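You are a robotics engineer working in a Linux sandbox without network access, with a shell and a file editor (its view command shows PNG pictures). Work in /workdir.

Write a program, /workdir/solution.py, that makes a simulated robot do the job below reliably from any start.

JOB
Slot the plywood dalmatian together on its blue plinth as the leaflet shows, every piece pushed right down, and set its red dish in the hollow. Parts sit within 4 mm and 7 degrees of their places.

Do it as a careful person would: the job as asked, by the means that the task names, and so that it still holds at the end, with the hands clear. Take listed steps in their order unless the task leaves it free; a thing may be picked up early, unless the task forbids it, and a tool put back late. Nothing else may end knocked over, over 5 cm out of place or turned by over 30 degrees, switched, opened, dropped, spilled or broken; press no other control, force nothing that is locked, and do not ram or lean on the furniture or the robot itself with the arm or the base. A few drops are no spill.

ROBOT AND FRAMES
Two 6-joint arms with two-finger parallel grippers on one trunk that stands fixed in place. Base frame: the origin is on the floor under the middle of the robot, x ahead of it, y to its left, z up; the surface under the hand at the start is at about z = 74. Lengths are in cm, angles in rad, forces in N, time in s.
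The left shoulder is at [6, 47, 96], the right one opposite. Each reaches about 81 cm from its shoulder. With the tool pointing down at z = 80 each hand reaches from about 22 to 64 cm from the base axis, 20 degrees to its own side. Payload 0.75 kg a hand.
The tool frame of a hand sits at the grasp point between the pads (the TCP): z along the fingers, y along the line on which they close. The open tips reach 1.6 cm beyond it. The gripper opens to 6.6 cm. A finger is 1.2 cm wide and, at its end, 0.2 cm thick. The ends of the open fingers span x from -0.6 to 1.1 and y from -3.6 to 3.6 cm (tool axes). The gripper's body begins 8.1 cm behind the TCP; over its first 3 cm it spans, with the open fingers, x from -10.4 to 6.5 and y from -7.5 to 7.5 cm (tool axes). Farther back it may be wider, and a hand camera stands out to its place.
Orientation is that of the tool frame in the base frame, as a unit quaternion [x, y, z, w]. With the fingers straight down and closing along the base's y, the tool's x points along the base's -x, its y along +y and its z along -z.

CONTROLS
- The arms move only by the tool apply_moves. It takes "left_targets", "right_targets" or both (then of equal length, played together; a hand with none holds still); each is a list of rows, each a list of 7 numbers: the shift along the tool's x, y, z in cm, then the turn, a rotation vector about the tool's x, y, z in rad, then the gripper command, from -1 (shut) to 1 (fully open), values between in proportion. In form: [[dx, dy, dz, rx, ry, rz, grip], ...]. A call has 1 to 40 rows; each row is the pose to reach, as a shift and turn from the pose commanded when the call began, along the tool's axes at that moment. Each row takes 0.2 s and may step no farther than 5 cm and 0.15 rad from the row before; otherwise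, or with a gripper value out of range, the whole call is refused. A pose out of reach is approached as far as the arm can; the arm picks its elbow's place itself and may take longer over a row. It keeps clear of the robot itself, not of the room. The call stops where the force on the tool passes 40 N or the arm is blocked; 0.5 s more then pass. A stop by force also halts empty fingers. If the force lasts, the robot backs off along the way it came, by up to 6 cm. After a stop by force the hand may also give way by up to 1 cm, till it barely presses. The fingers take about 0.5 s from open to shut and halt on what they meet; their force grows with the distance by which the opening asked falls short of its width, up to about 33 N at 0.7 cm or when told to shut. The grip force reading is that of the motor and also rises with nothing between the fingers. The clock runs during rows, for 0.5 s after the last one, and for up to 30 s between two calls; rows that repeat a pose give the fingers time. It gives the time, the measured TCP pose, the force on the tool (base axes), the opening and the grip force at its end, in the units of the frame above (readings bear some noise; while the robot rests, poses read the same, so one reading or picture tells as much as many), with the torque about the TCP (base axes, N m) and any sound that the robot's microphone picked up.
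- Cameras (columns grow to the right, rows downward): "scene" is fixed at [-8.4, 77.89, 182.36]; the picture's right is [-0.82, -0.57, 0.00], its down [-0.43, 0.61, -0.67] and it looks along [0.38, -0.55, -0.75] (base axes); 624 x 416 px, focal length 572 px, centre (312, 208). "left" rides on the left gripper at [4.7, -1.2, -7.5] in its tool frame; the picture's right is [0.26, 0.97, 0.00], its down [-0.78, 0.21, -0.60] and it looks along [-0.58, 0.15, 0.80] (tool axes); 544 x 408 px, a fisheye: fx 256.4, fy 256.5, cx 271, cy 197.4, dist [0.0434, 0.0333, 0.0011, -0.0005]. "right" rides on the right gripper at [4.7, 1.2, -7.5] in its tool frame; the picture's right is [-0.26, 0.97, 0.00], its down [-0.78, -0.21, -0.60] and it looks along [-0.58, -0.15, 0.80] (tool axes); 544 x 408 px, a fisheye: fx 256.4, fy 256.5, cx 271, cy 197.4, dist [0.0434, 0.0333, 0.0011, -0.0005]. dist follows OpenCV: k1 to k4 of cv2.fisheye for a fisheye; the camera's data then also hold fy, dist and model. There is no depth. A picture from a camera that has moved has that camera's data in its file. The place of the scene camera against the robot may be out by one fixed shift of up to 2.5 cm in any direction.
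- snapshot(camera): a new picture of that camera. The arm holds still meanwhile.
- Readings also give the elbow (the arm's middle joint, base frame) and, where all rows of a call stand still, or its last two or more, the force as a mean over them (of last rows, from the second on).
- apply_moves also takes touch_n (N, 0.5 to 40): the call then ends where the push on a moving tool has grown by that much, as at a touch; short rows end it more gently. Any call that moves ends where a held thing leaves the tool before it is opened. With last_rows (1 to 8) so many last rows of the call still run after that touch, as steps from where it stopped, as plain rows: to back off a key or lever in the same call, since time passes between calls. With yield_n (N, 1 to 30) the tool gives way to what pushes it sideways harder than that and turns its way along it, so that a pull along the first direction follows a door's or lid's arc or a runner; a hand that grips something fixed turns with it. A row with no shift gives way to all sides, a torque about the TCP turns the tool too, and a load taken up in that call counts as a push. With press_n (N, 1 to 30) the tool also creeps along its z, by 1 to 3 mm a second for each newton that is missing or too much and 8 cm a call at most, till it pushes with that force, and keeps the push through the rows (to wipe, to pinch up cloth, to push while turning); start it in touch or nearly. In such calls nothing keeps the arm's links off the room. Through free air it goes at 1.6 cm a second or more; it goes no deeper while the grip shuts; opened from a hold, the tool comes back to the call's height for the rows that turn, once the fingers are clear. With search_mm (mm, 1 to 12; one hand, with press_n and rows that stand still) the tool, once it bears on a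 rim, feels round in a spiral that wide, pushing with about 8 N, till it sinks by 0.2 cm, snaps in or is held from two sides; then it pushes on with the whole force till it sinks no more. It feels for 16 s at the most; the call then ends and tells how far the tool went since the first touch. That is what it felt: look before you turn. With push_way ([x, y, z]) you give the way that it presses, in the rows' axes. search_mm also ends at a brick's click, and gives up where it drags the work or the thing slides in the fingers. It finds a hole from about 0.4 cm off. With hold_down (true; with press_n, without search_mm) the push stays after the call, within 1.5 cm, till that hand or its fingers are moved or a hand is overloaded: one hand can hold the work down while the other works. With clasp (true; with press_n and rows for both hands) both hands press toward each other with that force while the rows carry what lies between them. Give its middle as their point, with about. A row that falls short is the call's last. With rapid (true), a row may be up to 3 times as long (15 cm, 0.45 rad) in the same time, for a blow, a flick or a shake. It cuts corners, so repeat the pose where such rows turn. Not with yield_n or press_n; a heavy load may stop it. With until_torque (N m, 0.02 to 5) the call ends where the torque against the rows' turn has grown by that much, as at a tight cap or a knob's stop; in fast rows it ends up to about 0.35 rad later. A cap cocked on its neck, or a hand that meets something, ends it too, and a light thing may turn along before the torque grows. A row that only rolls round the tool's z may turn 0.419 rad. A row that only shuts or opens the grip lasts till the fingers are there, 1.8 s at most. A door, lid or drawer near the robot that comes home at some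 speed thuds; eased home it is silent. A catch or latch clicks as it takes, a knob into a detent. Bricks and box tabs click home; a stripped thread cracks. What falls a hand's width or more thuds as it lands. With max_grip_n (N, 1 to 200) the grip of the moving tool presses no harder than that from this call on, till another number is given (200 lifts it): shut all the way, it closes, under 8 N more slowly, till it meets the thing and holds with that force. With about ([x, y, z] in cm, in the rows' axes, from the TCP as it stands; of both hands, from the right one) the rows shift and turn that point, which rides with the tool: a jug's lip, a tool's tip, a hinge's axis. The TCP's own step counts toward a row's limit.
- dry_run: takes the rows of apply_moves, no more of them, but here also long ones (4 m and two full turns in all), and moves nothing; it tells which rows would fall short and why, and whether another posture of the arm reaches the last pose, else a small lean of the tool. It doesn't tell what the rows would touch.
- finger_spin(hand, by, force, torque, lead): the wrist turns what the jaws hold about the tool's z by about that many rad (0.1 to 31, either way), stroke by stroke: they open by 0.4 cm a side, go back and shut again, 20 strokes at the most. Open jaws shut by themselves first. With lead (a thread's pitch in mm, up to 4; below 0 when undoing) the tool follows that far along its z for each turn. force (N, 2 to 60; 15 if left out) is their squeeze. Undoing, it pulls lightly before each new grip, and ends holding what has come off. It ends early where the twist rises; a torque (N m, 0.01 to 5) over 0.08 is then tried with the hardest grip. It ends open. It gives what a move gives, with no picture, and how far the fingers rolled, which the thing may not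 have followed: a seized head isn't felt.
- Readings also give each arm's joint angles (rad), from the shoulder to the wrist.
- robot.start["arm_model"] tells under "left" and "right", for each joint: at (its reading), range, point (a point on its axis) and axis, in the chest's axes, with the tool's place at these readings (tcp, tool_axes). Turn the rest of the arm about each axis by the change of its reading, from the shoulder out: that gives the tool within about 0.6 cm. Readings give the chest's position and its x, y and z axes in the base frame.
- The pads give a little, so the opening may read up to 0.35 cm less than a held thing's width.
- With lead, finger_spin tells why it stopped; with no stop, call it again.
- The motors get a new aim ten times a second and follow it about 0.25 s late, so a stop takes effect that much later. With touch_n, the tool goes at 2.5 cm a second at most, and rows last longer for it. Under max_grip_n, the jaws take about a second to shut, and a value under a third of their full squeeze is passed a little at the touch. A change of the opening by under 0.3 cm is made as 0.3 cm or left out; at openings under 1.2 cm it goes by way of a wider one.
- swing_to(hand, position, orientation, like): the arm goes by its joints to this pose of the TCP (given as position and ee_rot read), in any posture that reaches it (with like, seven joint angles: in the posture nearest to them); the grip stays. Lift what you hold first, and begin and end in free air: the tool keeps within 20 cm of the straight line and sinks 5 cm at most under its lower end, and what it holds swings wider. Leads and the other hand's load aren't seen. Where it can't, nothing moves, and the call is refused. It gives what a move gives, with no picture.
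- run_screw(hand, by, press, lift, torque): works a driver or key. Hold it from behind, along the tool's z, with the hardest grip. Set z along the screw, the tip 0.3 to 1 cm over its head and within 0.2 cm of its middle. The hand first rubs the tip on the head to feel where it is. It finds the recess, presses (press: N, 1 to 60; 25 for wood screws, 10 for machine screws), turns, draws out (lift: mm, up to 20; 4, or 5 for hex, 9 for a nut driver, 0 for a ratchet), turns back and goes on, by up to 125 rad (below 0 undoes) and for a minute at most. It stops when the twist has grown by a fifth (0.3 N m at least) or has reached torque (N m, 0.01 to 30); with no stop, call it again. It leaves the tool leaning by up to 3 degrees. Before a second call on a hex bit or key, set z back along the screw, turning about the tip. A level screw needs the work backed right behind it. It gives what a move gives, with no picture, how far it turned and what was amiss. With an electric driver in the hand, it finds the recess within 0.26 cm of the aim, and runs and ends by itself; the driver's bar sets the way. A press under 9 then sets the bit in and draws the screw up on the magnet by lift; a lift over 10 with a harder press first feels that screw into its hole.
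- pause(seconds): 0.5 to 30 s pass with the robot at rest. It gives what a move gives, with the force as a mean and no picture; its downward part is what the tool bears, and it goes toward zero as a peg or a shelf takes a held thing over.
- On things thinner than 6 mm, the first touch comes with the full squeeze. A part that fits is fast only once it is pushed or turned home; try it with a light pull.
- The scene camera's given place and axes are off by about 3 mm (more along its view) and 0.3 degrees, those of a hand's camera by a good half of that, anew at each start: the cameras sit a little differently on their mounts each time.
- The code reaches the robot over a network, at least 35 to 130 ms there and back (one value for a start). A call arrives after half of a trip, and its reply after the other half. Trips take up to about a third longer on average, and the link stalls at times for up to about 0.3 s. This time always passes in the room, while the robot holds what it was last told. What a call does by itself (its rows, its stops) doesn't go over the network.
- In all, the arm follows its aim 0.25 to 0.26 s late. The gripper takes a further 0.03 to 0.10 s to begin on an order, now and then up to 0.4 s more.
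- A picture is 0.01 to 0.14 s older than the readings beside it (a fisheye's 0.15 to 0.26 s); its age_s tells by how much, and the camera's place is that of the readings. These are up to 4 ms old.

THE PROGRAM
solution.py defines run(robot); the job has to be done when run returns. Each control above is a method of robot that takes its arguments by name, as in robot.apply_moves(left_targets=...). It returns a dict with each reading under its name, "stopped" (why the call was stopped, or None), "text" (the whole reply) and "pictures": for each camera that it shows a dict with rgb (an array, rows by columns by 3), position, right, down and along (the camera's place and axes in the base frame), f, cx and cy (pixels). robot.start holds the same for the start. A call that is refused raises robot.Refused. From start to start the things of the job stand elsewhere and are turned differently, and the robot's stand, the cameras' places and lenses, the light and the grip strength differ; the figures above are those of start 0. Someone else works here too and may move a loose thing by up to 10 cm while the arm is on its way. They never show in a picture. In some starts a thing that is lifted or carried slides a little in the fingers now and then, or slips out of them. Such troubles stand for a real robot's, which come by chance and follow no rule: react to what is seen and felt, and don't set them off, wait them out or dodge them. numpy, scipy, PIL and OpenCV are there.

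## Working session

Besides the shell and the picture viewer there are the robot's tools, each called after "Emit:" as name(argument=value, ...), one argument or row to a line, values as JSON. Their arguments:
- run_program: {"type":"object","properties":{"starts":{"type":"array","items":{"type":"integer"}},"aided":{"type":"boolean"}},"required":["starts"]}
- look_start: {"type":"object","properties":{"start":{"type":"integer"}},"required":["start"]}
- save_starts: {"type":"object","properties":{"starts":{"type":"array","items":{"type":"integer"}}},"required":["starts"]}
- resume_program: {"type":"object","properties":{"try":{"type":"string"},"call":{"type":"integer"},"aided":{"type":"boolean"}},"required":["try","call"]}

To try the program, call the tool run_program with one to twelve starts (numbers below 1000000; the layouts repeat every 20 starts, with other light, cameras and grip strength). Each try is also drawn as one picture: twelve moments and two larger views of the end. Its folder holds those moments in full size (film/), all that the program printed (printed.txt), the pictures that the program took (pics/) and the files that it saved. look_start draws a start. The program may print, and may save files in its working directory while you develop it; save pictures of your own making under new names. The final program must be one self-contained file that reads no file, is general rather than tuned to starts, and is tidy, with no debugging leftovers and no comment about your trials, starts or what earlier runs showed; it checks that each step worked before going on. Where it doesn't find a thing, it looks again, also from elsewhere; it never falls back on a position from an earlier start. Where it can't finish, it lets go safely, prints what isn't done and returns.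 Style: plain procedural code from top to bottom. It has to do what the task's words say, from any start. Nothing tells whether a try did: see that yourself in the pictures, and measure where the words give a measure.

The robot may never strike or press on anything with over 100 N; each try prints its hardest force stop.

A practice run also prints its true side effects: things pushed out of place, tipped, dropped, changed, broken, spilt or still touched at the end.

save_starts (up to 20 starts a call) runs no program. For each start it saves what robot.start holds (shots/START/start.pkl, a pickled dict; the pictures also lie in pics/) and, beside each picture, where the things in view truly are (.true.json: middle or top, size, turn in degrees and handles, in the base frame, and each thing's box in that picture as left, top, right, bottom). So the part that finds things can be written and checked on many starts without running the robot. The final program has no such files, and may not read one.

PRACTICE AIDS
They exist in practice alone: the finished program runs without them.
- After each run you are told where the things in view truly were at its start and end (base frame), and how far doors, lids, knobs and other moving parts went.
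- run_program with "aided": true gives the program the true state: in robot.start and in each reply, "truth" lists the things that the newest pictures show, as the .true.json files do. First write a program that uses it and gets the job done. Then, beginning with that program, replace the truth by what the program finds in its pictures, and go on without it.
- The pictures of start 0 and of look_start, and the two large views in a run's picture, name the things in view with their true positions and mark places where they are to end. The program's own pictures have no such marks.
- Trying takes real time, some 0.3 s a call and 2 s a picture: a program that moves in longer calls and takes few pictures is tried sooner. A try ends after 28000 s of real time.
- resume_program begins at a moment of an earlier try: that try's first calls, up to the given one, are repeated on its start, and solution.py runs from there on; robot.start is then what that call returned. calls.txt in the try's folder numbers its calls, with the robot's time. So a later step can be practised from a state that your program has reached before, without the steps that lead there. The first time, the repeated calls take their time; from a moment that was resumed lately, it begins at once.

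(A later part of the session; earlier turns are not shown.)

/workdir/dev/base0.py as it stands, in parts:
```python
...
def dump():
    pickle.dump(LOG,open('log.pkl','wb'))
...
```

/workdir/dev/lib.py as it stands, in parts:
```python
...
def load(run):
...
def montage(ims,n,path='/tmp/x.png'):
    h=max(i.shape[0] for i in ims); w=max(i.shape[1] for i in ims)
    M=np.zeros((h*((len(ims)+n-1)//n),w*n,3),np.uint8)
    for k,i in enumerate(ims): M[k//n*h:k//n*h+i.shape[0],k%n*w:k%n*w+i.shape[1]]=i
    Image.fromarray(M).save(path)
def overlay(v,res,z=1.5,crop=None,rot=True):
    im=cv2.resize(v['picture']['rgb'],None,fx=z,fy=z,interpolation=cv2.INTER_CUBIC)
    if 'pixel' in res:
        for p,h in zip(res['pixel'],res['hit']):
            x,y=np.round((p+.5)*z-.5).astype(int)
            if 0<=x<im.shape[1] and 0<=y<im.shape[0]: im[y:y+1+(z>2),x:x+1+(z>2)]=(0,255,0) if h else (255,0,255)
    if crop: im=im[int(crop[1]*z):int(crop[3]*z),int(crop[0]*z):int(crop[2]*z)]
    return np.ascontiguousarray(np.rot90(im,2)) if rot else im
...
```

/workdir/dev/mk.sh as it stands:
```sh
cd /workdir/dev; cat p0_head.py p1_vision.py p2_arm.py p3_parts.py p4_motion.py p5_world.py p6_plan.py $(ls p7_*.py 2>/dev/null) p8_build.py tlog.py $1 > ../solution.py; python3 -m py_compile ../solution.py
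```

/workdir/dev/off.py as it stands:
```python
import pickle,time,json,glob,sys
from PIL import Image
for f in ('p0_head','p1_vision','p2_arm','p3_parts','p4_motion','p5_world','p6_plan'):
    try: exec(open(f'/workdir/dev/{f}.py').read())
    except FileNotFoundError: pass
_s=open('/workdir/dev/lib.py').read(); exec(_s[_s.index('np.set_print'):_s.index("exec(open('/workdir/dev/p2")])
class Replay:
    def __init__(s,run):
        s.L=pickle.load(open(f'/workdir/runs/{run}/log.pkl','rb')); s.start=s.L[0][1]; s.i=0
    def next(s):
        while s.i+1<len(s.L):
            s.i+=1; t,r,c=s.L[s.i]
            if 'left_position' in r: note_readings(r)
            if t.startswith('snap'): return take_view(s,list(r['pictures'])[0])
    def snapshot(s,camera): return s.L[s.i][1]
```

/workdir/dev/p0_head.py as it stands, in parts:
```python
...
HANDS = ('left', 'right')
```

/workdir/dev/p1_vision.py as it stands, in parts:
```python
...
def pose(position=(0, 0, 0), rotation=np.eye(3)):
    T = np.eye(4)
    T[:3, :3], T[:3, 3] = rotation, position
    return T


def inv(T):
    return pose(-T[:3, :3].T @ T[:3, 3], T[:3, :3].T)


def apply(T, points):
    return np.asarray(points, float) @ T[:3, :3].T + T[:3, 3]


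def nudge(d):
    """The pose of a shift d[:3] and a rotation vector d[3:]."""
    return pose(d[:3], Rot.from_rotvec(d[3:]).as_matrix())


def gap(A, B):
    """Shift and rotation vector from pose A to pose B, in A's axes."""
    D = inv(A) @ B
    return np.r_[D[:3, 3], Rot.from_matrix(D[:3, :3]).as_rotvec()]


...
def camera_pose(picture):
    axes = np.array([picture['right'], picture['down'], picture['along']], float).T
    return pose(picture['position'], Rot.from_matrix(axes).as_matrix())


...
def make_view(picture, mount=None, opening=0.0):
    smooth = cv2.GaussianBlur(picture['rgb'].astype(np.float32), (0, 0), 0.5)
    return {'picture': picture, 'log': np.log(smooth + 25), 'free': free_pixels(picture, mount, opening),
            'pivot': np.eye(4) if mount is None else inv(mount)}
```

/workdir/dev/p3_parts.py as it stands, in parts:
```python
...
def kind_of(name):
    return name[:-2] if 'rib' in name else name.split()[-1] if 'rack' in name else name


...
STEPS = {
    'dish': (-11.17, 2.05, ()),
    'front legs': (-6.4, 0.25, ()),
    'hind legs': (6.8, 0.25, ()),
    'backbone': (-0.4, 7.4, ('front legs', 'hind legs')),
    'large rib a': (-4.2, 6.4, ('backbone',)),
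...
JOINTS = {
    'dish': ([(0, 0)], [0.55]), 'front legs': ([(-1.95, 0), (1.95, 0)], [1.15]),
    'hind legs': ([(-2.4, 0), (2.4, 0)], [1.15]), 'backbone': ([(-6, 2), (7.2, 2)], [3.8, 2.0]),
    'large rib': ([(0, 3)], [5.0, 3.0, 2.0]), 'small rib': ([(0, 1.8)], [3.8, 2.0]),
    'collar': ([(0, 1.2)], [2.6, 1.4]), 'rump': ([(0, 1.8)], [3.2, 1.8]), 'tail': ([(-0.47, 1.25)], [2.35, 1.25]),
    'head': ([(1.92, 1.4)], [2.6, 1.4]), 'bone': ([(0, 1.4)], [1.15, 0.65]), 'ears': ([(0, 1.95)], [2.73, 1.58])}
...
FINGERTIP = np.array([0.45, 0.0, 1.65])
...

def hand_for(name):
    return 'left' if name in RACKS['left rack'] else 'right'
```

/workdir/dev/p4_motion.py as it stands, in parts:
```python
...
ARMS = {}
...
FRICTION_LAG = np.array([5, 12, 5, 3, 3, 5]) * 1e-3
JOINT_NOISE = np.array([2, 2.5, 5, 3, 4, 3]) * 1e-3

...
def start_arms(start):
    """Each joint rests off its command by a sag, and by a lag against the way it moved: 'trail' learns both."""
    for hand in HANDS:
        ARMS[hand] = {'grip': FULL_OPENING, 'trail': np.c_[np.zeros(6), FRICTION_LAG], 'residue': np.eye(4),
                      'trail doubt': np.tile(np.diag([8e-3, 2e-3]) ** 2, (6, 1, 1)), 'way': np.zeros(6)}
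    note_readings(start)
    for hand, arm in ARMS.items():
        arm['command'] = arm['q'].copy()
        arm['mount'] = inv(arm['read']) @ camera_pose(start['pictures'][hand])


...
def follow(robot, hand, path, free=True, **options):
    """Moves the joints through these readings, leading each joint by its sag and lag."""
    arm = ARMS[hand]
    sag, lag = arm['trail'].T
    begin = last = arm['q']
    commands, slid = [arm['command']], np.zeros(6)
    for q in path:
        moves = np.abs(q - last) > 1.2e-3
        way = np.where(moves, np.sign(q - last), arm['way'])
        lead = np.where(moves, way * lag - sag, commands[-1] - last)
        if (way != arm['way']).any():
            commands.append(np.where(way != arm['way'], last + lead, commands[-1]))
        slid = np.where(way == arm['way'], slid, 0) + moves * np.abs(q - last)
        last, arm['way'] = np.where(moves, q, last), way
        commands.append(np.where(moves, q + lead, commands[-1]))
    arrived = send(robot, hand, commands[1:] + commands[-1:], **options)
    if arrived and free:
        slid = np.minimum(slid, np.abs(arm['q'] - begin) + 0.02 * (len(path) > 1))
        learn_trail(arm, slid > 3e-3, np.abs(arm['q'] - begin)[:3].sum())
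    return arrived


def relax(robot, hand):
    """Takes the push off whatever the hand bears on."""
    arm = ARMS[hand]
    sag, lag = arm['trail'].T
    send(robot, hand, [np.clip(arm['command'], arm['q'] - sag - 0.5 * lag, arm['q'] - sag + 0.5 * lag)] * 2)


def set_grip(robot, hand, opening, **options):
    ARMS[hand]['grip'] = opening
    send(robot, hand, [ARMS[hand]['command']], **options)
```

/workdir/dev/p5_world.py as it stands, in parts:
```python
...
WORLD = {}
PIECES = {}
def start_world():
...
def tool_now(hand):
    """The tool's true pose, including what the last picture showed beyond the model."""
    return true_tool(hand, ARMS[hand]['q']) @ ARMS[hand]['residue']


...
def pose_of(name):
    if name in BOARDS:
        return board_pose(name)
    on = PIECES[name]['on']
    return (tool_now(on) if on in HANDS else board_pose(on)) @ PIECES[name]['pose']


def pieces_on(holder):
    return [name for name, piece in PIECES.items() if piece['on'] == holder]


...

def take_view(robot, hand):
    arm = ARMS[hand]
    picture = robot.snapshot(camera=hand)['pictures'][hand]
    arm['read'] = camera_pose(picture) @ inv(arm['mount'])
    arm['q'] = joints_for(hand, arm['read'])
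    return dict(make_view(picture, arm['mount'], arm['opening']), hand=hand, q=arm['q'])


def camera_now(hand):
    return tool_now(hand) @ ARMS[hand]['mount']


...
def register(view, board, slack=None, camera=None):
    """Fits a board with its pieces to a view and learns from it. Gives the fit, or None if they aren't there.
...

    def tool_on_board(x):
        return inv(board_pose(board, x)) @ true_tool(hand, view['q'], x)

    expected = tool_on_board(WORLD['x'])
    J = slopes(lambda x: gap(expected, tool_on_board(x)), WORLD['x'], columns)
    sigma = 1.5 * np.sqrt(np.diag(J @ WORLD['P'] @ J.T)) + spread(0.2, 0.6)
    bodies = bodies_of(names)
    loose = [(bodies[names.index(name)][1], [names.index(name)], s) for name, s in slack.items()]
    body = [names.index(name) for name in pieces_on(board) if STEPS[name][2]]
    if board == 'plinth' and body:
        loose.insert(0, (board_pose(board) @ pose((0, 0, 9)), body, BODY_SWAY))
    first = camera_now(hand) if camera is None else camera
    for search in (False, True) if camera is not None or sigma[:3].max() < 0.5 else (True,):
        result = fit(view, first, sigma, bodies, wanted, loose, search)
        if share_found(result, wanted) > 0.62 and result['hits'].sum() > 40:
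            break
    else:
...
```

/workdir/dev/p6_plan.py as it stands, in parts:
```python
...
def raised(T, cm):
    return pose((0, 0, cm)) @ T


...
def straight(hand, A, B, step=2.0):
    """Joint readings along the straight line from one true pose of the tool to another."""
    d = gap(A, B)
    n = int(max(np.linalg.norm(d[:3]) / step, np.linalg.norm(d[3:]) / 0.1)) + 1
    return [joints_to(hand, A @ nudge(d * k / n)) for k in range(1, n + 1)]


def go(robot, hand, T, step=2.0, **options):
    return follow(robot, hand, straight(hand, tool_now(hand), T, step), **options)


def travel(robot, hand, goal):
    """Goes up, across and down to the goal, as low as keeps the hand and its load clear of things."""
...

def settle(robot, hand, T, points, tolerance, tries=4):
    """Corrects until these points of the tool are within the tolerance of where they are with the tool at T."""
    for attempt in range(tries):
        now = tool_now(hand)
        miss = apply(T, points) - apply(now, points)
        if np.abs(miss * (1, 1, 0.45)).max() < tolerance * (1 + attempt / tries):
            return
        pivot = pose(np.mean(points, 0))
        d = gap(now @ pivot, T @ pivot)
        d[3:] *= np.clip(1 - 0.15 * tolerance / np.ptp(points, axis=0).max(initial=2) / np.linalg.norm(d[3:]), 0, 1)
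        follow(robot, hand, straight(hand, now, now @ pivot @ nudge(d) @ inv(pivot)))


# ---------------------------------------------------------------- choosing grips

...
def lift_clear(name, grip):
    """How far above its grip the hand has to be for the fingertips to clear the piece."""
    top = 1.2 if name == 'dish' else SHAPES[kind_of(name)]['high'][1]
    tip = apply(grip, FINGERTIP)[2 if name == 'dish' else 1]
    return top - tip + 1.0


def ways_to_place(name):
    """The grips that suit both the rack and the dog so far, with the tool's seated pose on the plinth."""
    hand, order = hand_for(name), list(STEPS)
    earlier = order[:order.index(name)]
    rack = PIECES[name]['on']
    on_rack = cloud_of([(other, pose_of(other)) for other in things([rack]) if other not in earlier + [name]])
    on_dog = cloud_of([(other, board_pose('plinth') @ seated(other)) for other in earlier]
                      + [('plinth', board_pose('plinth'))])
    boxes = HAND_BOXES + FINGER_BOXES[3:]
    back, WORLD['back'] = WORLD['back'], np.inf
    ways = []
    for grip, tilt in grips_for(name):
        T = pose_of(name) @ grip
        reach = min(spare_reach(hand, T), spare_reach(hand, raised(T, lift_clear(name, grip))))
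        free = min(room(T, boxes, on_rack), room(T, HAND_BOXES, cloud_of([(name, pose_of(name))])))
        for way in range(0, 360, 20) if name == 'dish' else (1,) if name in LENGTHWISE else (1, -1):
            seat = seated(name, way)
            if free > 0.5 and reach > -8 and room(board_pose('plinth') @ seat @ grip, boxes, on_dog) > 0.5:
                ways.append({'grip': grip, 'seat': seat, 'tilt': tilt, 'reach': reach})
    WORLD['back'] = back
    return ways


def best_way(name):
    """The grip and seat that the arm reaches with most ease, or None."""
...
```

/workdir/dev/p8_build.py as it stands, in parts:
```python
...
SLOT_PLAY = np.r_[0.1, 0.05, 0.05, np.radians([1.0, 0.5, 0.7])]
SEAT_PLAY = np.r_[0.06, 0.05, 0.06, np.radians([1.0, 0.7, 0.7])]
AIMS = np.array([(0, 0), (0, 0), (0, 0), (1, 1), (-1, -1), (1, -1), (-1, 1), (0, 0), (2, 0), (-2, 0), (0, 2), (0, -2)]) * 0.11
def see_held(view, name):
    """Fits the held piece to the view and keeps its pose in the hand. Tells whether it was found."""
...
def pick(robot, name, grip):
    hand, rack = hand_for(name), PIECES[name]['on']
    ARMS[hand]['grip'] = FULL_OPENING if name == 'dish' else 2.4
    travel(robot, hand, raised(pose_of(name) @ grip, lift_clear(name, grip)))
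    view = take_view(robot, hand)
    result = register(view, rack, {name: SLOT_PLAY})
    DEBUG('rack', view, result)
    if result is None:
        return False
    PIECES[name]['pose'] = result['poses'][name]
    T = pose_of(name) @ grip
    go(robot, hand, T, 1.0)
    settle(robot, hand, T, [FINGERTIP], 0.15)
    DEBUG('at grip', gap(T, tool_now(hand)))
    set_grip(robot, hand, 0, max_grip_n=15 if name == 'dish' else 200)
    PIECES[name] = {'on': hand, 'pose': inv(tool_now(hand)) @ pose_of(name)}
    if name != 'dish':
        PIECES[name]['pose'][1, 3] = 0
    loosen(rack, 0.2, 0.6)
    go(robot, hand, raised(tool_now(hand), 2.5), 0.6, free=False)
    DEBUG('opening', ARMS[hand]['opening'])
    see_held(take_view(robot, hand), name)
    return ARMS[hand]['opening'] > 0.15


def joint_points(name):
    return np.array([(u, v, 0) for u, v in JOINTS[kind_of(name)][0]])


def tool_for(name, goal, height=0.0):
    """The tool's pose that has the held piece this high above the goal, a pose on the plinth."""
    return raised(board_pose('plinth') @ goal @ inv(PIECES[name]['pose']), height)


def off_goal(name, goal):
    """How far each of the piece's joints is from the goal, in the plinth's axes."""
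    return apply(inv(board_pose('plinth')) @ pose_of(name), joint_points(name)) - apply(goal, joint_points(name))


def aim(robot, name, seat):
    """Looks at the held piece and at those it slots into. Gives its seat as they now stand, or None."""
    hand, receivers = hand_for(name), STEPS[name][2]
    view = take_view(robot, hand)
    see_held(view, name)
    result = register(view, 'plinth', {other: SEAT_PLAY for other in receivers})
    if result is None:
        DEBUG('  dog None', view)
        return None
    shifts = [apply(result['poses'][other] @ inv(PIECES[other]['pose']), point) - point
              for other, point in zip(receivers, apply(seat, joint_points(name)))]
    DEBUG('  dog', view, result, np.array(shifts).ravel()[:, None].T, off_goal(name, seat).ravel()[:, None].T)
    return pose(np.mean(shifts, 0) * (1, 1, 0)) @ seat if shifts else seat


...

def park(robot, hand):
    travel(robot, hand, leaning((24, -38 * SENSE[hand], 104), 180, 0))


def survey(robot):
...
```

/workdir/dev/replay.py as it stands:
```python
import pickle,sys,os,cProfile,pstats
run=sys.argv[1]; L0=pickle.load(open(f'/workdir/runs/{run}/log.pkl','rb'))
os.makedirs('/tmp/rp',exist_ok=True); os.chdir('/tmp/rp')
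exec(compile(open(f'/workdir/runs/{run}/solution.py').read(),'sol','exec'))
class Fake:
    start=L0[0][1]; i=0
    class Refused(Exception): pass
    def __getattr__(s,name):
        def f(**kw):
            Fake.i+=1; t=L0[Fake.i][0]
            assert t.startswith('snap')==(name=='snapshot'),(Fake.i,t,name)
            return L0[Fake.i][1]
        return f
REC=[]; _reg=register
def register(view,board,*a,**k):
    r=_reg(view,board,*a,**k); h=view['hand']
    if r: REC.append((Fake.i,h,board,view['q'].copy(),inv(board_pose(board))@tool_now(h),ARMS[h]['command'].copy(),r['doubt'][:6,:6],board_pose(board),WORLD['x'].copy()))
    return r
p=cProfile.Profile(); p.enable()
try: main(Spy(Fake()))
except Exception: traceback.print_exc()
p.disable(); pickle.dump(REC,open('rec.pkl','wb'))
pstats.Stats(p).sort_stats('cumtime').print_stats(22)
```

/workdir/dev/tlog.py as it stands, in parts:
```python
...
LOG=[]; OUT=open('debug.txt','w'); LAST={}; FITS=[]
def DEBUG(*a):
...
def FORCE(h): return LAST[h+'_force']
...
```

```bash
cd /workdir/dev; python3 - <<'E'
exec(open('/workdir/dev/off.py').read())
L=pickle.load(open('/workdir/runs/013_start3/log.pkl','rb'))
for h in HANDS:
    M=[]; last=None
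    for t,r,c in L:
        if 'left_position' in r: last=r
        if h in r.get('pictures',{}): M.append(inv(pose(last[h+'_position'],Rot.from_quat(last[h+'_ee_rot']).as_matrix()))@camera_pose(r['pictures'][h]))
    G=np.array([gap(M[1],m) for m in M]); print(h,M[0][:3,3],np.mean([m[:3,3] for m in M[1:]],0),(G[1:].std(0)*[10,10,10,1e3,1e3,1e3]),G[0]*[10,10,10,1e3,1e3,1e3])
E
cat > ed.py <<'E'
def sub(f,a,b):
    f='/workdir/dev/'+f; s=open(f).read(); assert s.count(a)==1,(f,a,s.count(a)); open(f,'w').write(s.replace(a,b))
def cut(f,a,b,new):
    f='/workdir/dev/'+f; s=open(f).read(); assert s.count(a)==1,(f,a,s.count(a)); i=s.index(a); j=s.index(b,i+1) if b else len(s); open(f,'w').write(s[:i]+new+s[j:])
E
python3 - <<'E'
from ed import *
cut('p5_world.py','def take_view(','def camera_now','''def take_view(robot, hand):
    arm = ARMS[hand]
    picture = robot.snapshot(camera=hand)['pictures'][hand]
    if 'mount' not in arm:
        arm['mount'] = inv(arm['read']) @ camera_pose(picture)
    return dict(make_view(picture, arm['mount'], arm['opening']), hand=hand, q=arm['q'])


''')
sub('p4_motion.py','''    for hand, arm in ARMS.items():
        arm['command'] = arm['q'].copy()
        arm['mount'] = inv(arm['read']) @ camera_pose(start['pictures'][hand])
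''','''    for arm in ARMS.values():
        arm['command'] = arm['q'].copy()
''')
sub('p4_motion.py',"'way': np.zeros(6)}","'way': np.zeros(6),\n                      'midplane': 0.0}")
sub('p4_motion.py',"moves = np.abs(q - last) > 1.2e-3","moves = np.abs(q - last) > LEAST_MOVE")
sub('p4_motion.py',"JOINT_NOISE =","LEAST_MOVE = np.array([1.5, 2, 2, 3, 3, 3]) * 1e-3\nJOINT_NOISE =")
cut('p4_motion.py','def relax(','def set_grip','')
cut('p6_plan.py','def settle(','# ---------------------------------------------------------------- choosing','''def glide(robot, hand, T, points, hop=0.0, **options):
    """A short slow move that brings these points of the tool where they are with the tool at T.

    A slight turn is left as it is. With a hop the tool comes from that far above, so that its joints go on
    without turning back when it is lowered next.
    """
    now, pivot = tool_now(hand), pose(np.mean(points, 0))
    d = gap(now @ pivot, T @ pivot)
    allowed = 0.015 / np.ptp(points, axis=0).max(initial=2)
    d[3:] *= np.clip(1 - allowed / max(np.linalg.norm(d[3:]), 1e-9), 0, 1)
    T = now @ pivot @ nudge(d) @ inv(pivot)
    path = straight(hand, now, raised(T, hop), 0.6 if hop else 0.25)
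    return follow(robot, hand, path + (straight(hand, raised(T, hop), T, 0.25) if hop else []), **options)


def settle(robot, hand, T, points, tolerance, tries=4, **options):
    """Corrects until these points of the tool are within the tolerance of where they are with the tool at T."""
    for attempt in range(tries):
        miss = apply(T, points) - apply(tool_now(hand), points)
        if np.abs(miss * (1, 1, 0.4)).max() < tolerance * (1 + attempt / tries):
            return
        glide(robot, hand, T, points, **options)


''')
sub('p5_world.py',"""    loose = [(bodies[names.index(name)][1], [names.index(name)], s) for name, s in slack.items()]
""","""    loose = [(pose_of(name) @ pose(joint_points(name).mean(0)), [names.index(name)], s) for name, s in slack.items()]
""")
sub('p3_parts.py','def hand_for(','''def joint_points(name):
    return np.array([(u, v, 0) for u, v in JOINTS[kind_of(name)][0]])


def hand_for(''')
cut('p8_build.py','def joint_points(','def tool_for','')
sub('p8_build.py',"SEAT_PLAY = np.r_[0.06, 0.05, 0.06, np.radians([1.0, 0.7, 0.7])]","SEAT_PLAY = np.r_[0.04, 0.04, 0.04, np.radians([0.8, 1.5, 0.6])]\nUNSEATED = np.r_[0.12, 0.4, 0.12, np.radians([1.5, 3, 2])]")
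sub('p8_build.py',"PIECES[name]['pose'][1, 3] = 0\n","PIECES[name]['pose'][1, 3] -= apply(PIECES[name]['pose'], apply(grip, FINGERTIP))[1] - ARMS[hand]['midplane']\n")
sub('p8_build.py',"""    see_held(take_view(robot, hand), name)
    return ARMS""","""    if see_held(take_view(robot, hand), name) and name != 'dish':
        ARMS[hand]['midplane'] = apply(PIECES[name]['pose'], apply(grip, FINGERTIP))[1]
    return ARMS""")
sub('p8_build.py',"    T = pose_of(name) @ grip\n","    T = pose_of(name) @ grip @ pose((0, -ARMS[hand]['midplane'], 0))\n")
cut('p8_build.py','def aim(','def park','''def see_dog(view, doubtful=()):
    """Fits the plinth and the pieces on it, each within its play, and keeps how they stand. Gives the fit or None."""
    slack = {name: UNSEATED if name in doubtful else SEAT_PLAY for name in pieces_on('plinth')}
    result = register(view, 'plinth', slack)
    for name in slack if result else ():
        if result['found'][name] > 0.6:
            seat = PIECES[name]['seat'] @ pose(joint_points(name).mean(0))
            off = gap(seat, result['poses'][name] @ pose(joint_points(name).mean(0)))
            PIECES[name]['pose'] = seat @ nudge(off * (0.8, 0.5, 0.8, 0.8, 1, 0.6)) @ pose(-joint_points(name).mean(0))
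    return result


def aim(robot, name, seat):
    """Looks at the held piece and at those it slots into. Gives its seat as they now stand, or None."""
    hand, receivers = hand_for(name), STEPS[name][2]
    view = take_view(robot, hand)
    see_held(view, name)
    result = see_dog(view)
    if result is None:
        DEBUG('  dog None', view)
        return None
    shifts = [apply(result['poses'][other] @ inv(PIECES[other]['seat']), point) - point
              for other, point in zip(receivers, apply(seat, joint_points(name)))]
    DEBUG('  dog', view, result, np.array(shifts).ravel()[:, None].T, off_goal(name, seat).ravel()[:, None].T, [round(float(result['found'][o]),2) for o in receivers])
    return pose(np.mean(shifts, 0) * (1, 1, 0)) @ seat if shifts else seat


def held_points(name):
    return apply(PIECES[name]['pose'], joint_points(name))


def lower(robot, name, goal, top, bottom):
    """Lowers the held piece step by step. Gives the height at which it caught on something, or None."""
    hand = hand_for(name)
    for height in np.linspace(top, bottom, int(np.ceil((top - bottom) / 0.85)) + 1)[1:]:
        for extra in (0, 0.35):
            glide(robot, hand, tool_for(name, goal, height - extra), held_points(name), free=False)
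            if name == 'backbone':
                see_held(take_view(robot, hand), name)
            reached = off_goal(name, goal)[:, 2].max()
            DEBUG('down', height - extra, off_goal(name, goal).ravel()[:, None].T, FORCE(hand))
            if not 0.25 < reached - height < 0.55:
                break
        if reached - height > 0.25:
            return reached
    return None


def insert(robot, name, seat):
    """Feeds the held piece into its slot, past one rim after the other. Tells whether it went in."""
    hand, rims = hand_for(name), JOINTS[kind_of(name)][1]
    travel(robot, hand, tool_for(name, seat, rims[0] + 1.2))
    goal = aim(robot, name, seat)
    height, misses = rims[0] + 0.35, 0
    if goal is None:
        return False
    glide(robot, hand, tool_for(name, goal, height), held_points(name))
    while height > 0:
        goal = aim(robot, name, seat)
        if goal is None or misses == len(AIMS):
            return False
        goal = pose(np.r_[AIMS[misses], 0]) @ goal
        settle(robot, hand, tool_for(name, goal, height), held_points(name), 0.09, 5, hop=0.7)
        DEBUG('settled', height, off_goal(name, goal).ravel()[:, None].T, len(LOG))
        below = max([rim + 0.3 for rim in rims if rim + 0.7 < height] + [0])
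        caught = lower(robot, name, goal, height, below)
        if caught is None or caught < max(rims[-1] - 0.65, 0.3):
            height = below if caught is None else 0
        else:
            DEBUG('MISS', caught)
            misses, height = misses + 1, caught + 0.35
            glide(robot, hand, tool_for(name, goal, height), held_points(name), hop=0.7, free=False)
    glide(robot, hand, tool_for(name, seat, -0.6), held_points(name), free=False)
    DEBUG('press', off_goal(name, seat).ravel()[:, None].T, FORCE(hand))
    height = off_goal(name, seat)[:, 2].max() + 0.12
    glide(robot, hand, tool_for(name, seat, height), held_points(name), free=False)
    settle(robot, hand, tool_for(name, seat, height), held_points(name), 0.13, 3, free=False)
    DEBUG('relaxed', off_goal(name, seat).ravel()[:, None].T, FORCE(hand))
    return True


def release(robot, name, seat):
    hand = hand_for(name)
    grip = inv(PIECES[name]['pose'])
    set_grip(robot, hand, 5.8 if name == 'dish' else 1.4 if 'rib' in name else 2.0)
    PIECES[name] = {'on': 'plinth', 'pose': seat, 'seat': seat}
    go(robot, hand, raised(tool_now(hand), lift_clear(name, grip) + 1), 0.7, free=False)
    view = take_view(robot, hand)
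    result = see_dog(view, [name])
    DEBUG('placed', view, result, result and gap(seat, result['poses'][name]))


''')
E
cat > t4.py <<'E'

def main(robot):
    start_arms(robot.start); start_world(); survey(robot)
    last=None
    for name in STEPS:
        way=best_way(name); hand=hand_for(name)
        DEBUG('=====',name,way and (way['tilt'],round(float(way['spare']),1),way['grip'][:3,3]),LAST['clock'],len(LOG))
        pickle.dump((ARMS,WORLD,PIECES),open(f'state_{len(LOG)-1}.pkl','wb'))
        if way is None: continue
        if last and last!=hand: park(robot,last)
        last=hand
        if not (pick(robot,name,way['grip']) and insert(robot,name,way['seat'])): break
        release(robot,name,way['seat'])
    park(robot,last)
E
sh mk.sh t4.py
```

```text
left [ 4.78 -1.28 -7.68] [ 4.63 -1.3  -7.67] [0.77 0.32 0.45 0.76 1.14 1.02] [ 0.37  0.33  0.14  0.03 -0.46 -0.82]
right [ 4.73  1.26 -7.51] [ 4.76  1.25 -7.49] [0.2  0.24 0.28 0.93 1.06 0.64] [ 0.18  0.26 -0.21  0.44 -0.07 -0.2 ]
```

Emit:
run_program(
  starts=[3,25],
  aided=true,
)

```text
start 3: the program ran to its end; ended at 598 s after 314 calls; force stops 0; side effects: ply rump is still touched; picture: runs/014_start3/film.png
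truly, at the start (base frame, cm): blue dog plinth middle [41.6, 0.6, 75.4], turned 2.0 degrees; hind legs middle [46.8, 38.7, 80.7], turned -90.0 degrees; front legs middle [46.8, 30.5, 80.7], turned -90.0 degrees; rump middle [46.8, 23.3, 77.9], turned -90.0 degrees; large rib middle [39.3, 38.7, 78.2], turned -90.0 degrees; small rib middle [39.3, 30.7, 77.4], turned -90.0 degrees; large rib middle [39.3, 23.5, 78.2], turned -90.0 degrees; black ears middle [31.8, 38.7, 77.3], turned -90.0 degrees; large rib middle [31.8, 30.5, 78.2], turned -90.0 degrees; small rib middle [31.8, 23.3, 77.4], turned -90.0 degrees; backbone middle [47.2, -29.6, 78.4], turned -94.0 degrees; dog head middle [40.2, -22.9, 78.5], turned -94.0 degrees; dog tail middle [39.6, -31.2, 78.5], turned -94.0 degrees; red collar middle [39.1, -37.5, 77.7], turned -94.0 degrees; plywood bone middle [32.8, -22.3, 76.7], turned -94.0 degrees; toy dog dish middle [32.8, -33.5, 76.4], turned -94.0 degrees
truly, at the end (base frame, cm): blue dog plinth middle [41.6, 0.5, 75.4], turned 3.0 degrees; hind legs middle [48.4, 0.9, 81.1], turned -87.0 degrees; front legs middle [35.2, 0.3, 81.1], turned -87.0 degrees; rump middle [23.5, 38.1, 100.6], turned -1.0 degrees; large rib middle [37.4, 0.3, 84.8], turned 93.0 degrees; small rib middle [44.0, 0.7, 85.2], turned -88.0 degrees; large rib middle [39.6, 0.5, 84.8], turned 93.0 degrees; black ears middle [31.6, 38.8, 77.3], turned -90.0 degrees; large rib middle [41.8, 0.6, 84.8], turned -88.0 degrees; small rib middle [46.2, 0.8, 85.2], turned 93.0 degrees; backbone middle [41.2, 0.5, 86.0], turned 3.0 degrees; dog head middle [40.0, -23.0, 78.5], turned -95.0 degrees; dog tail middle [39.3, -31.4, 78.5], turned -95.0 degrees; red collar middle [32.8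, 0.1, 89.1], turned 93.0 degrees; plywood bone middle [32.5, -22.4, 76.7], turned -95.0 degrees; toy dog dish middle [30.5, -3.3, 77.4], turned 167.0 degrees

start 25: the program ran to its end; ended at 81 s after 29 calls; force stops 0; side effects: ply bowl is still touched; picture: runs/014_start25/film.png
truly, at the start (base frame, cm): blue dog plinth middle [43.3, 2.6, 75.4], turned 10.0 degrees; hind legs middle [51.8, 43.7, 80.7], turned -90.0 degrees; front legs middle [51.8, 35.5, 80.7], turned -90.0 degrees; rump middle [51.8, 28.3, 77.9], turned -90.0 degrees; large rib middle [44.3, 43.6, 78.2], turned -90.0 degrees; small rib middle [44.3, 35.7, 77.4], turned -90.0 degrees; large rib middle [44.3, 28.4, 78.2], turned -90.0 degrees; black ears middle [36.8, 43.7, 77.3], turned -90.0 degrees; large rib middle [36.8, 35.4, 78.2], turned -90.0 degrees; small rib middle [36.8, 28.3, 77.4], turned -90.0 degrees; backbone middle [52.5, -26.8, 78.4], turned -93.0 degrees; dog head middle [45.3, -20.2, 78.5], turned -93.0 degrees; dog tail middle [44.9, -28.6, 78.5], turned -93.0 degrees; red collar middle [44.6, -34.8, 77.7], turned -93.0 degrees; plywood bone middle [37.8, -19.8, 76.7], turned -93.0 degrees; toy dog dish middle [38.2, -31.0, 76.4], turned -93.0 degrees
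truly, at the end (base frame, cm): blue dog plinth middle [43.3, 2.6, 75.4], turned 10.0 degrees; hind legs middle [51.8, 43.7, 80.7], turned -90.0 degrees; front legs middle [51.8, 35.5, 80.7], turned -90.0 degrees; rump middle [51.8, 28.3, 77.9], turned -90.0 degrees; large rib middle [44.3, 43.6, 78.2], turned -90.0 degrees; small rib middle [44.3, 35.7, 77.4], turned -90.0 degrees; large rib middle [44.3, 28.4, 78.2], turned -90.0 degrees; black ears middle [36.8, 43.7, 77.3], turned -90.0 degrees; large rib middle [36.8, 35.4, 78.2], turned -90.0 degrees; small rib middle [36.8, 28.3, 77.4], turned -90.0 degrees; backbone middle [52.5, -26.7, 78.4], turned -93.0 degrees; dog head middle [45.3, -20.2, 78.5], turned -93.0 degrees; dog tail middle [44.9, -28.6, 78.5], turned -93.0 degrees; red collar middle [44.6, -34.8, 77.7], turned -93.0 degrees; plywood bone middle [37.8, -19.8, 76.7], turned -93.0 degrees; toy dog dish middle [23.8, -38.2, 101.9], turned -79.0 degrees
```

```bash
cd /workdir; for r in runs/014*; do echo $r; grep -E "=====|MISS|placed|None|NOTE|Error|relaxed" $r/debug.txt | sed 's/ d\[[^]]*\]//' | cut -c1-110; done
```

```text
runs/014_start25
===== dish (20, 19.8, array([-0.02, -0.14,  2.05])) 57.40 21
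  dog None #28
runs/014_start3
===== dish (20, 17.2, array([0.02, 0.14, 2.05])) 56.80 21
relaxed [[ 0.03 -0.02  0.07]] [1.6, 6.4, -4.6]
placed #46 [321/413 s2] [ 0.03  0.02 -0.08  0.64  0.03 -0.07]
===== front legs (25, 12.4, array([-0.59,  9.69,  0.  ])) 106.70 47
relaxed [[ 0.01 -0.14 -0.14  0.02 -0.14 -0.11]] [0.9, -1.4, -2.7]
placed #67 [560/681 s5] [ 0.02 -0.13 -0.03 -0.59 -0.63 -0.68]
===== hind legs (25, 4.3, array([-0.59,  9.69,  0.  ])) 148.10 68
relaxed [[ 0.13 -0.1  -0.    0.1  -0.1  -0.03]] [0.2, -1.8, -1.7]
placed #85 [609/710 s1] [ 0.02 -0.05  0.04 -0.06 -0.03 -0.65]
===== backbone (25, 6.6, array([-2.29,  3.59,  0.  ])) 175.60 86
relaxed [[ 0.04 -0.01  0.11  0.04 -0.06  0.13]] [0.8, 1.7, -1.9]
placed #122 [534/649 s7] [ 0.07 -0.1   0.01  0.04 -0.1  -0.53]
===== large rib a (25, 10.6, array([1.49, 5.69, 0.  ])) 235.40 123
relaxed [[ 0.05 -0.01  0.01]] [4.1, -6.6, -0.3]
placed #156 [1205/1518 s1] [-0.02  0.03  0.01  0.24  0.01  0.03]
===== large rib b (25, 9.3, array([1.49, 5.69, 0.  ])) 301.20 157
relaxed [[0.1  0.07 0.06]] [1.7, -2.5, -1.6]
placed #187 [1266/1690 s1] [-0.02  0.01 -0.02  0.41  0.05 -0.09]
===== large rib c (25, 8.0, array([-1.49,  5.69,  0.  ])) 354.80 188
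relaxed [[-0.13  0.03  0.04]] [-4.8, 3.5, 0.1]
placed #222 [1350/1789 s1] [ 0.    0.    0.01 -0.09 -0.81 -0.13]
===== small rib a (25, 6.9, array([-1.39,  4.39,  0.  ])) 415.10 223
relaxed [[ 0.06  0.11 -0.03]] [5.1, -5.4, -2.0]
placed #251 [1258/1796 s1] [-0.01 -0.1  -0.01 -0.06 -0.75  0.02]
===== small rib b (25, 5.4, array([1.39, 4.39, 0.  ])) 462.70 252
relaxed [[ 0.11 -0.    0.05]] [7.4, -7.0, -1.7]
placed #277 [1239/1749 s1] [-0.   -0.13  0.01 -0.1   0.15  0.1 ]
===== collar (25, 11.3, array([-0.99,  4.89,  0.  ])) 509.70 278
  held #285 [33/82 s0] 8 0.50 None
  held #295 [30/75 s0] 8 0.50 None
relaxed [[ 0.04 -0.08  0.04]] [2.9, 4.1, 0.1]
placed #302 [1303/1778 s4] [ 0.02 -0.03  0.06  0.01 -0.27 -0.07]
===== rump (35, 4.5, array([-1.08,  5.41,  0.  ])) 562.70 303
  dog None #313
```

View /tmp/x.png

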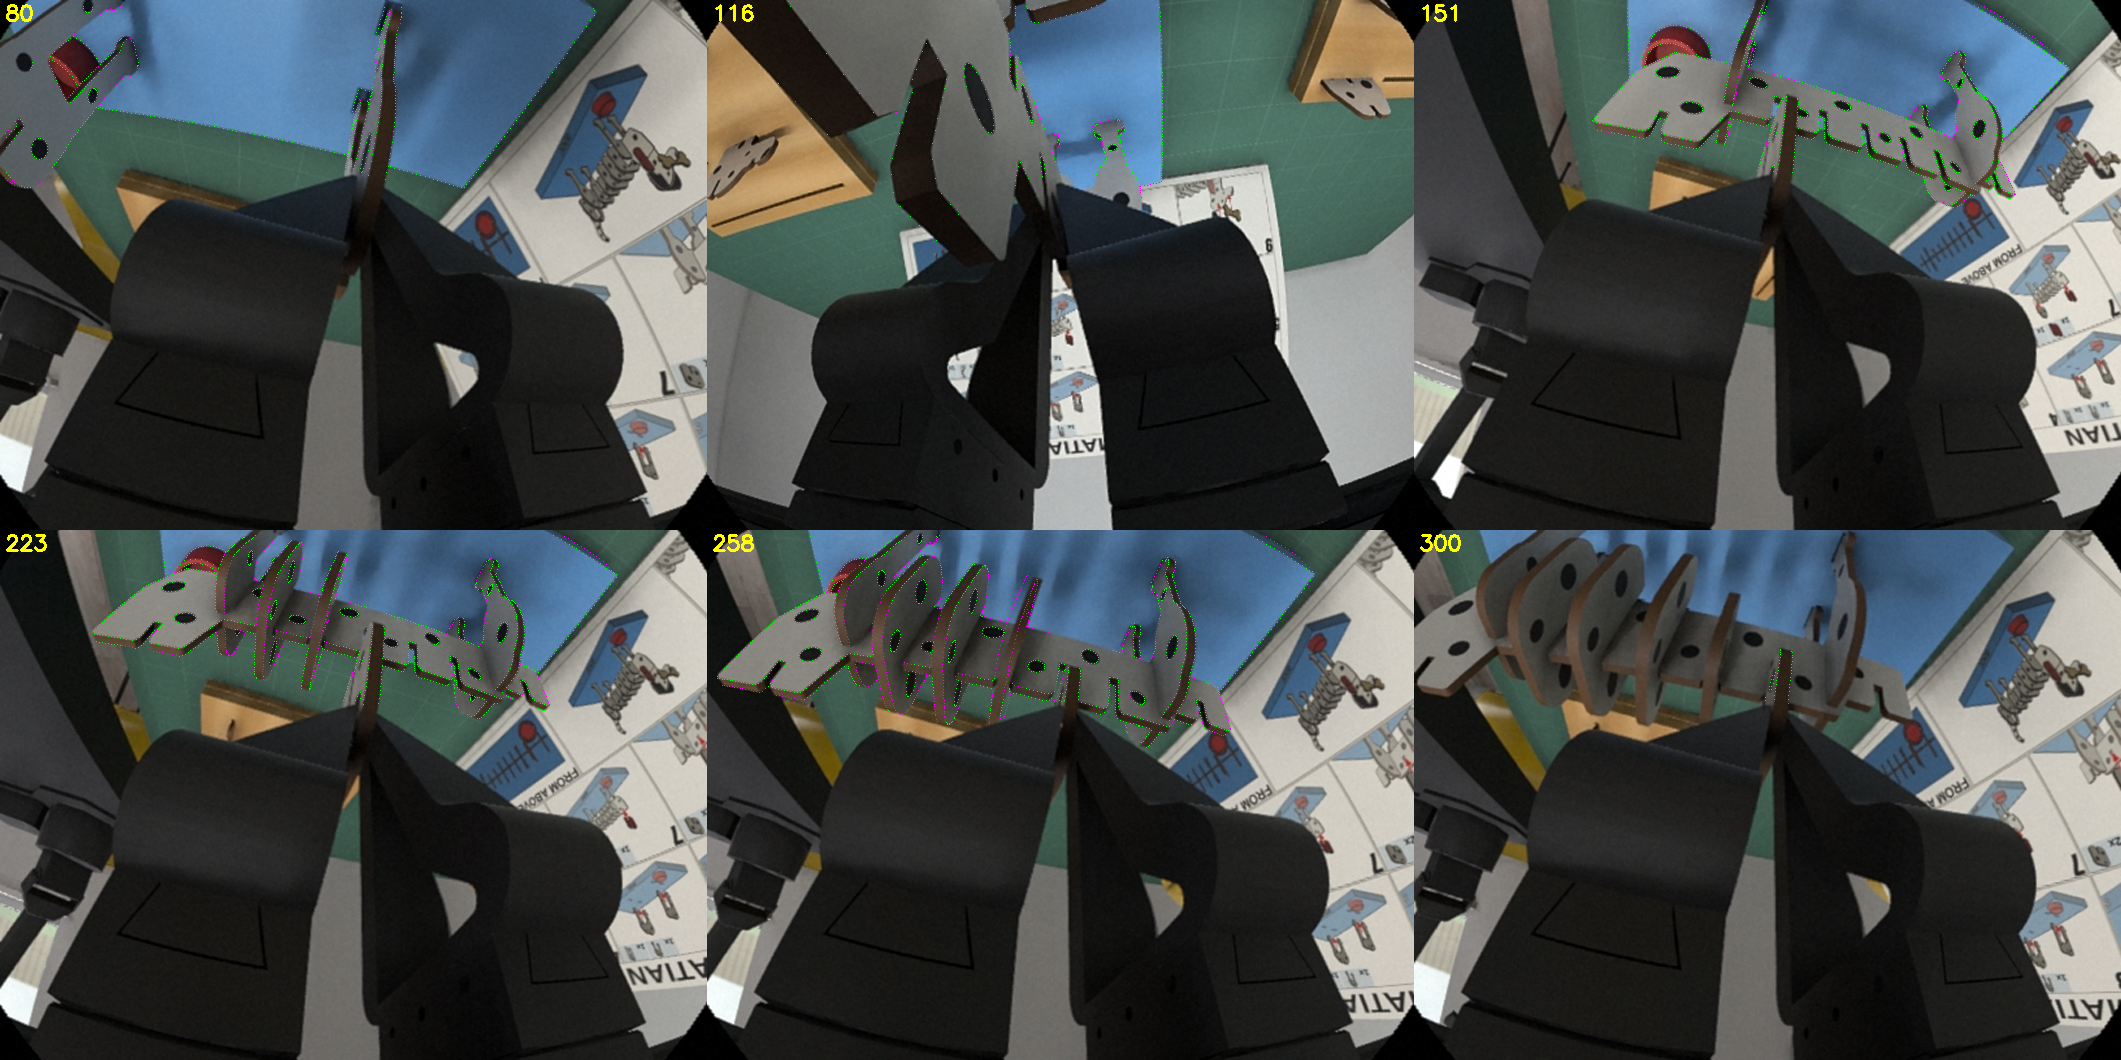

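```bash
cd /workdir; ls -la runs/014_start3 | head -20; du -sh runs; df -h . | tail -1; grep -n -A12 "===== rump" runs/014_start3/debug.txt | cut -c1-150; python3 - <<'E'
exec(open('/workdir/dev/off.py').read())
ims=[]
for run,i in (('014_start25',28),('014_start3',285),('014_start3',313),('014_start3',295)):
    L=pickle.load(open(f'/workdir/runs/{run}/log.pkl','rb')); ims.append(overlay({'picture':list(L[i][1]['pictures'].values())[0]},{},1.4,rot=False,crop=(0,0,544,300)))
montage(ims,2)
E
```

```text
total 57284
drwxr-xr-x  4 agent agent     4096 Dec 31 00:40 .
drwxr-xr-x 22 agent agent     4096 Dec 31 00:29 ..
-rw-r--r--  1 agent agent     7149 Jan  1  1970 calls.txt
-rw-r--r--  1 agent agent    16190 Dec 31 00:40 debug.txt
drwxr-xr-x  2 agent agent     4096 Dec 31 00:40 film
-rw-r--r--  1 agent agent  1358260 Jan  1  1970 film.png
-rw-r--r--  1 agent agent  1036127 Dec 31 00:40 fits.pkl
-rw-r--r--  1 agent agent 55976602 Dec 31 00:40 log.pkl
drwxr-xr-x  2 agent agent     4096 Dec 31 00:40 pics
-rw-r--r--  1 agent agent        0 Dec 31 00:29 printed.txt
-rw-r--r--  1 agent agent    61426 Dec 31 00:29 solution.py
-rw-r--r--  1 agent agent    15006 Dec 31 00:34 state_122.pkl
-rw-r--r--  1 agent agent    15168 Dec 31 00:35 state_156.pkl
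-rw-r--r--  1 agent agent    15330 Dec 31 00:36 state_187.pkl
-rw-r--r--  1 agent agent    14313 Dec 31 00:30 state_20.pkl
-rw-r--r--  1 agent agent    15492 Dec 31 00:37 state_222.pkl
-rw-r--r--  1 agent agent    15654 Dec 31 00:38 state_251.pkl
-rw-r--r--  1 agent agent    15816 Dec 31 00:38 state_277.pkl
-rw-r--r--  1 agent agent    15820 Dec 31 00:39 state_302.pkl
592M	runs
/dev/vda        252G  2.2G   79G   3% /
228:===== rump (35, 4.5, array([-1.08,  5.41,  0.  ])) 562.70 303
229-rack #305 [201/237 s3 d[0.09 0.05 0.03 0.37 0.31 0.69]]
230-at grip [-0.12 -0.13  0.03  0.89 -0.18  0.28]
231-opening 0.32
232-  held #311 [73/109 s0 d[0.07 0.02 0.1  0.34 1.28 0.36]] 8 0.66 [-0.02 -0.02 -0.06  0.03 -0.15 -0.13]
233-  held #313 [87/105 s0 d[0.08 0.02 0.1  0.29 1.28 0.38]] 1 0.82 [-0.03 -0.02  0.03 -0.19 -0.05 -0.16]
234-  dog None #313
```

View /tmp/x.png

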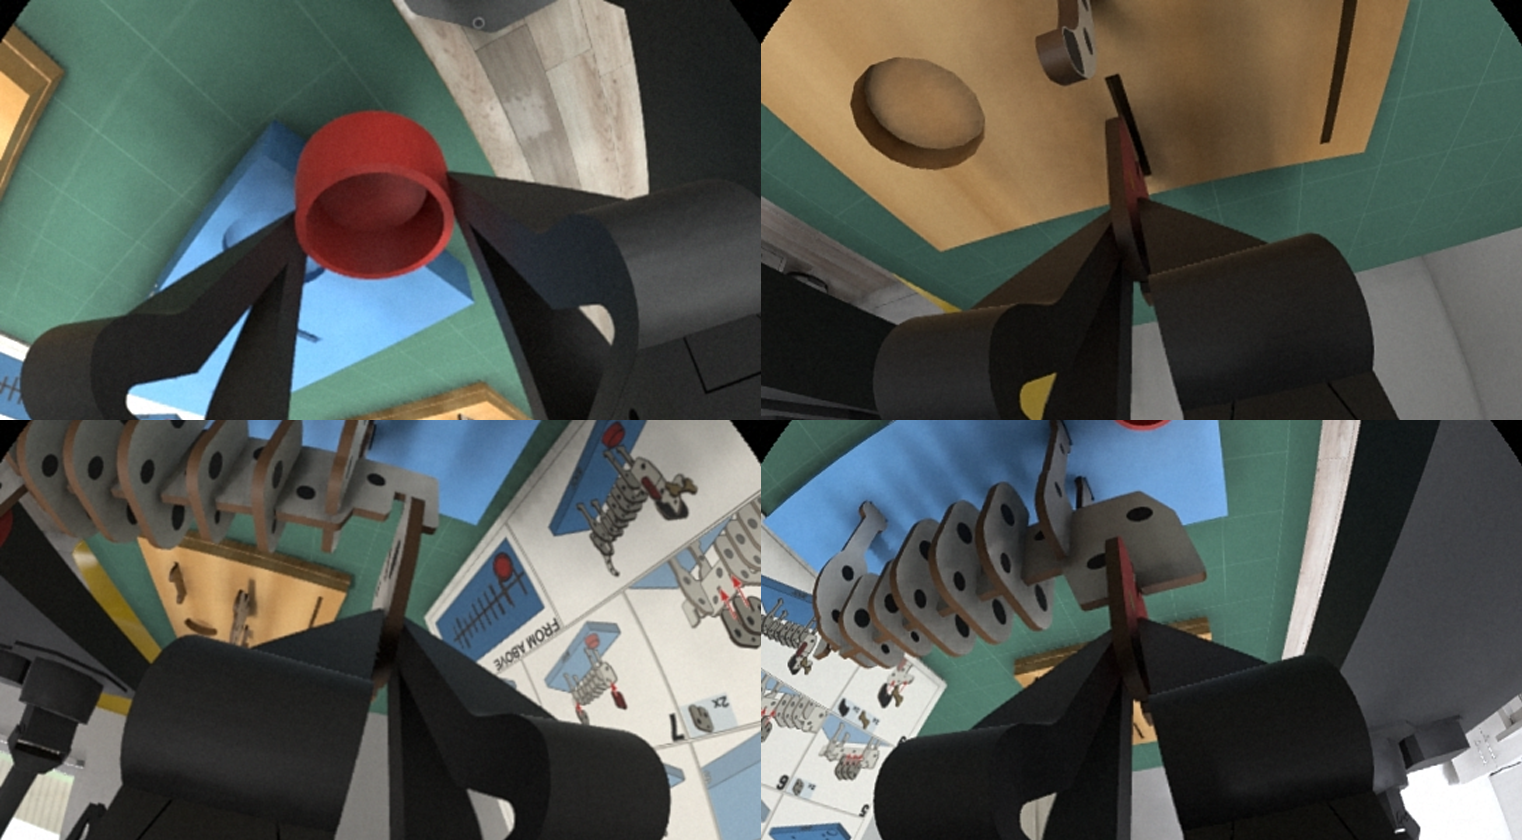

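```bash
cd /workdir; sed -i 's/^run=sys.argv\[1\]; L0=pickle.load(open(f.\/workdir\/runs\/{run}/RUN=sys.argv[1]; L0=pickle.load(open(f'"'"'\/workdir\/runs\/{RUN}/; s/runs\/{run}/runs\/{RUN}/g' dev/replay.py; rm -f /tmp/x.png; OUT=/tmp/c.png python3 dev/replay.py 014_start3 2.4 313 | cut -c1-220; python3 - <<'E'
exec(open('/workdir/dev/off.py').read())
A,W,P=pickle.load(open('runs/014_start25/state_20.pkl','rb')); print(W['x'][24:]*np.tile([1,1,57.3],3),np.sqrt(np.diag(W['P']))[24:],W['known'])
L=pickle.load(open('runs/014_start25/log.pkl','rb'))
for i,(t,r,c) in enumerate(L):
    if r.get('truth'): print(i,[(x['centre'],x['yaw']) for x in r['truth'] if 'plinth' in x['name']],end='; ')
E
```

```text
313 False sig [0. 0. 0. 0. 0. 0.] 87/105 [-0. -0. -0. -0.  0.  0.]
313 False sig [0.24 0.23 0.23 0.66 0.66 0.66] 45/46 75/107 8/8 15/56 54/119 39/98 71/131 85/133 169/249 0/0 0/0 [ 0.1  -0.14  0.15 -0.2  -0.39 -0.26]
313 True sig [0.24 0.23 0.23 0.66 0.66 0.66] 45/46 75/107 8/8 15/57 54/119 39/98 71/132 84/133 169/249 0/0 0/0 [ 0.1  -0.14  0.15 -0.19 -0.38 -0.26]
[ 36.36   1.74  10.59  44.39  37.13 271.12  43.68 -25.99 267.65] [0.22 0.18 0.01 0.19 0.22 0.01 0.2  0.21 0.01] {'left rack', 'plinth', 'right rack'}
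0 [([43.3, 2.6, 75.4], 10.0)]; 1 [([43.3, 2.6, 75.4], 10.0)]; 2 [([43.3, 2.6, 75.4], 10.0)]; 3 [([43.3, 2.6, 75.4], 10.0)]; 4 [([43.3, 2.6, 75.4], 10.0)]; 5 [([43.3, 2.6, 75.4], 10.0)]; 6 [([43.3, 2.6, 75.4], 10.0)]; 7 [([43.3, 2.6, 75.4], 10.0)]; 8 [([43.3, 2.6, 75.4], 10.0)]; 9 [([43.3, 2.6, 75.4], 10.0)]; 10 [([43.3, 2.6, 75.4], 10.0)]; 11 [([43.3, 2.6, 75.4], 10.0)]; 12 [([43.3, 2.6, 75.4], 10.0)]; 13 [([43.3, 2.6, 75.4], 10.0)]; 14 [([43.3, 2.6, 75.4], 10.0)]; 15 [([43.3, 2.6, 75.4], 10.0)]; 16 [([43.3, 2.6, 75.4], 10.0)]; 17 [([43.3, 2.6, 75.4], 10.0)]; 18 [([43.3, 2.6, 75.4], 10.0)]; 19 [([43.3, 2.6, 75.4], 10.0)]; 20 [([43.3, 2.6, 75.4], 10.0)]; 21 [([43.3, 2.6, 75.4], 10.0)]; 22 [([43.3, 2.6, 75.4], 10.0)]; 23 [([43.3, 2.6, 75.4], 10.0)]; 24 [([43.3, 2.6, 75.4], 10.0)]; 25 [([43.3, 2.6, 75.4], 10.0)]; 26 [([43.3, 2.6, 75.4], 10.0)]; 27 [([43.3, 2.6, 75.4], 10.0)]; 28 [([43.3, 2.6, 75.4], 10.0)]; 29 [([43.3, 2.6, 75.4], 10.0)]; 
```

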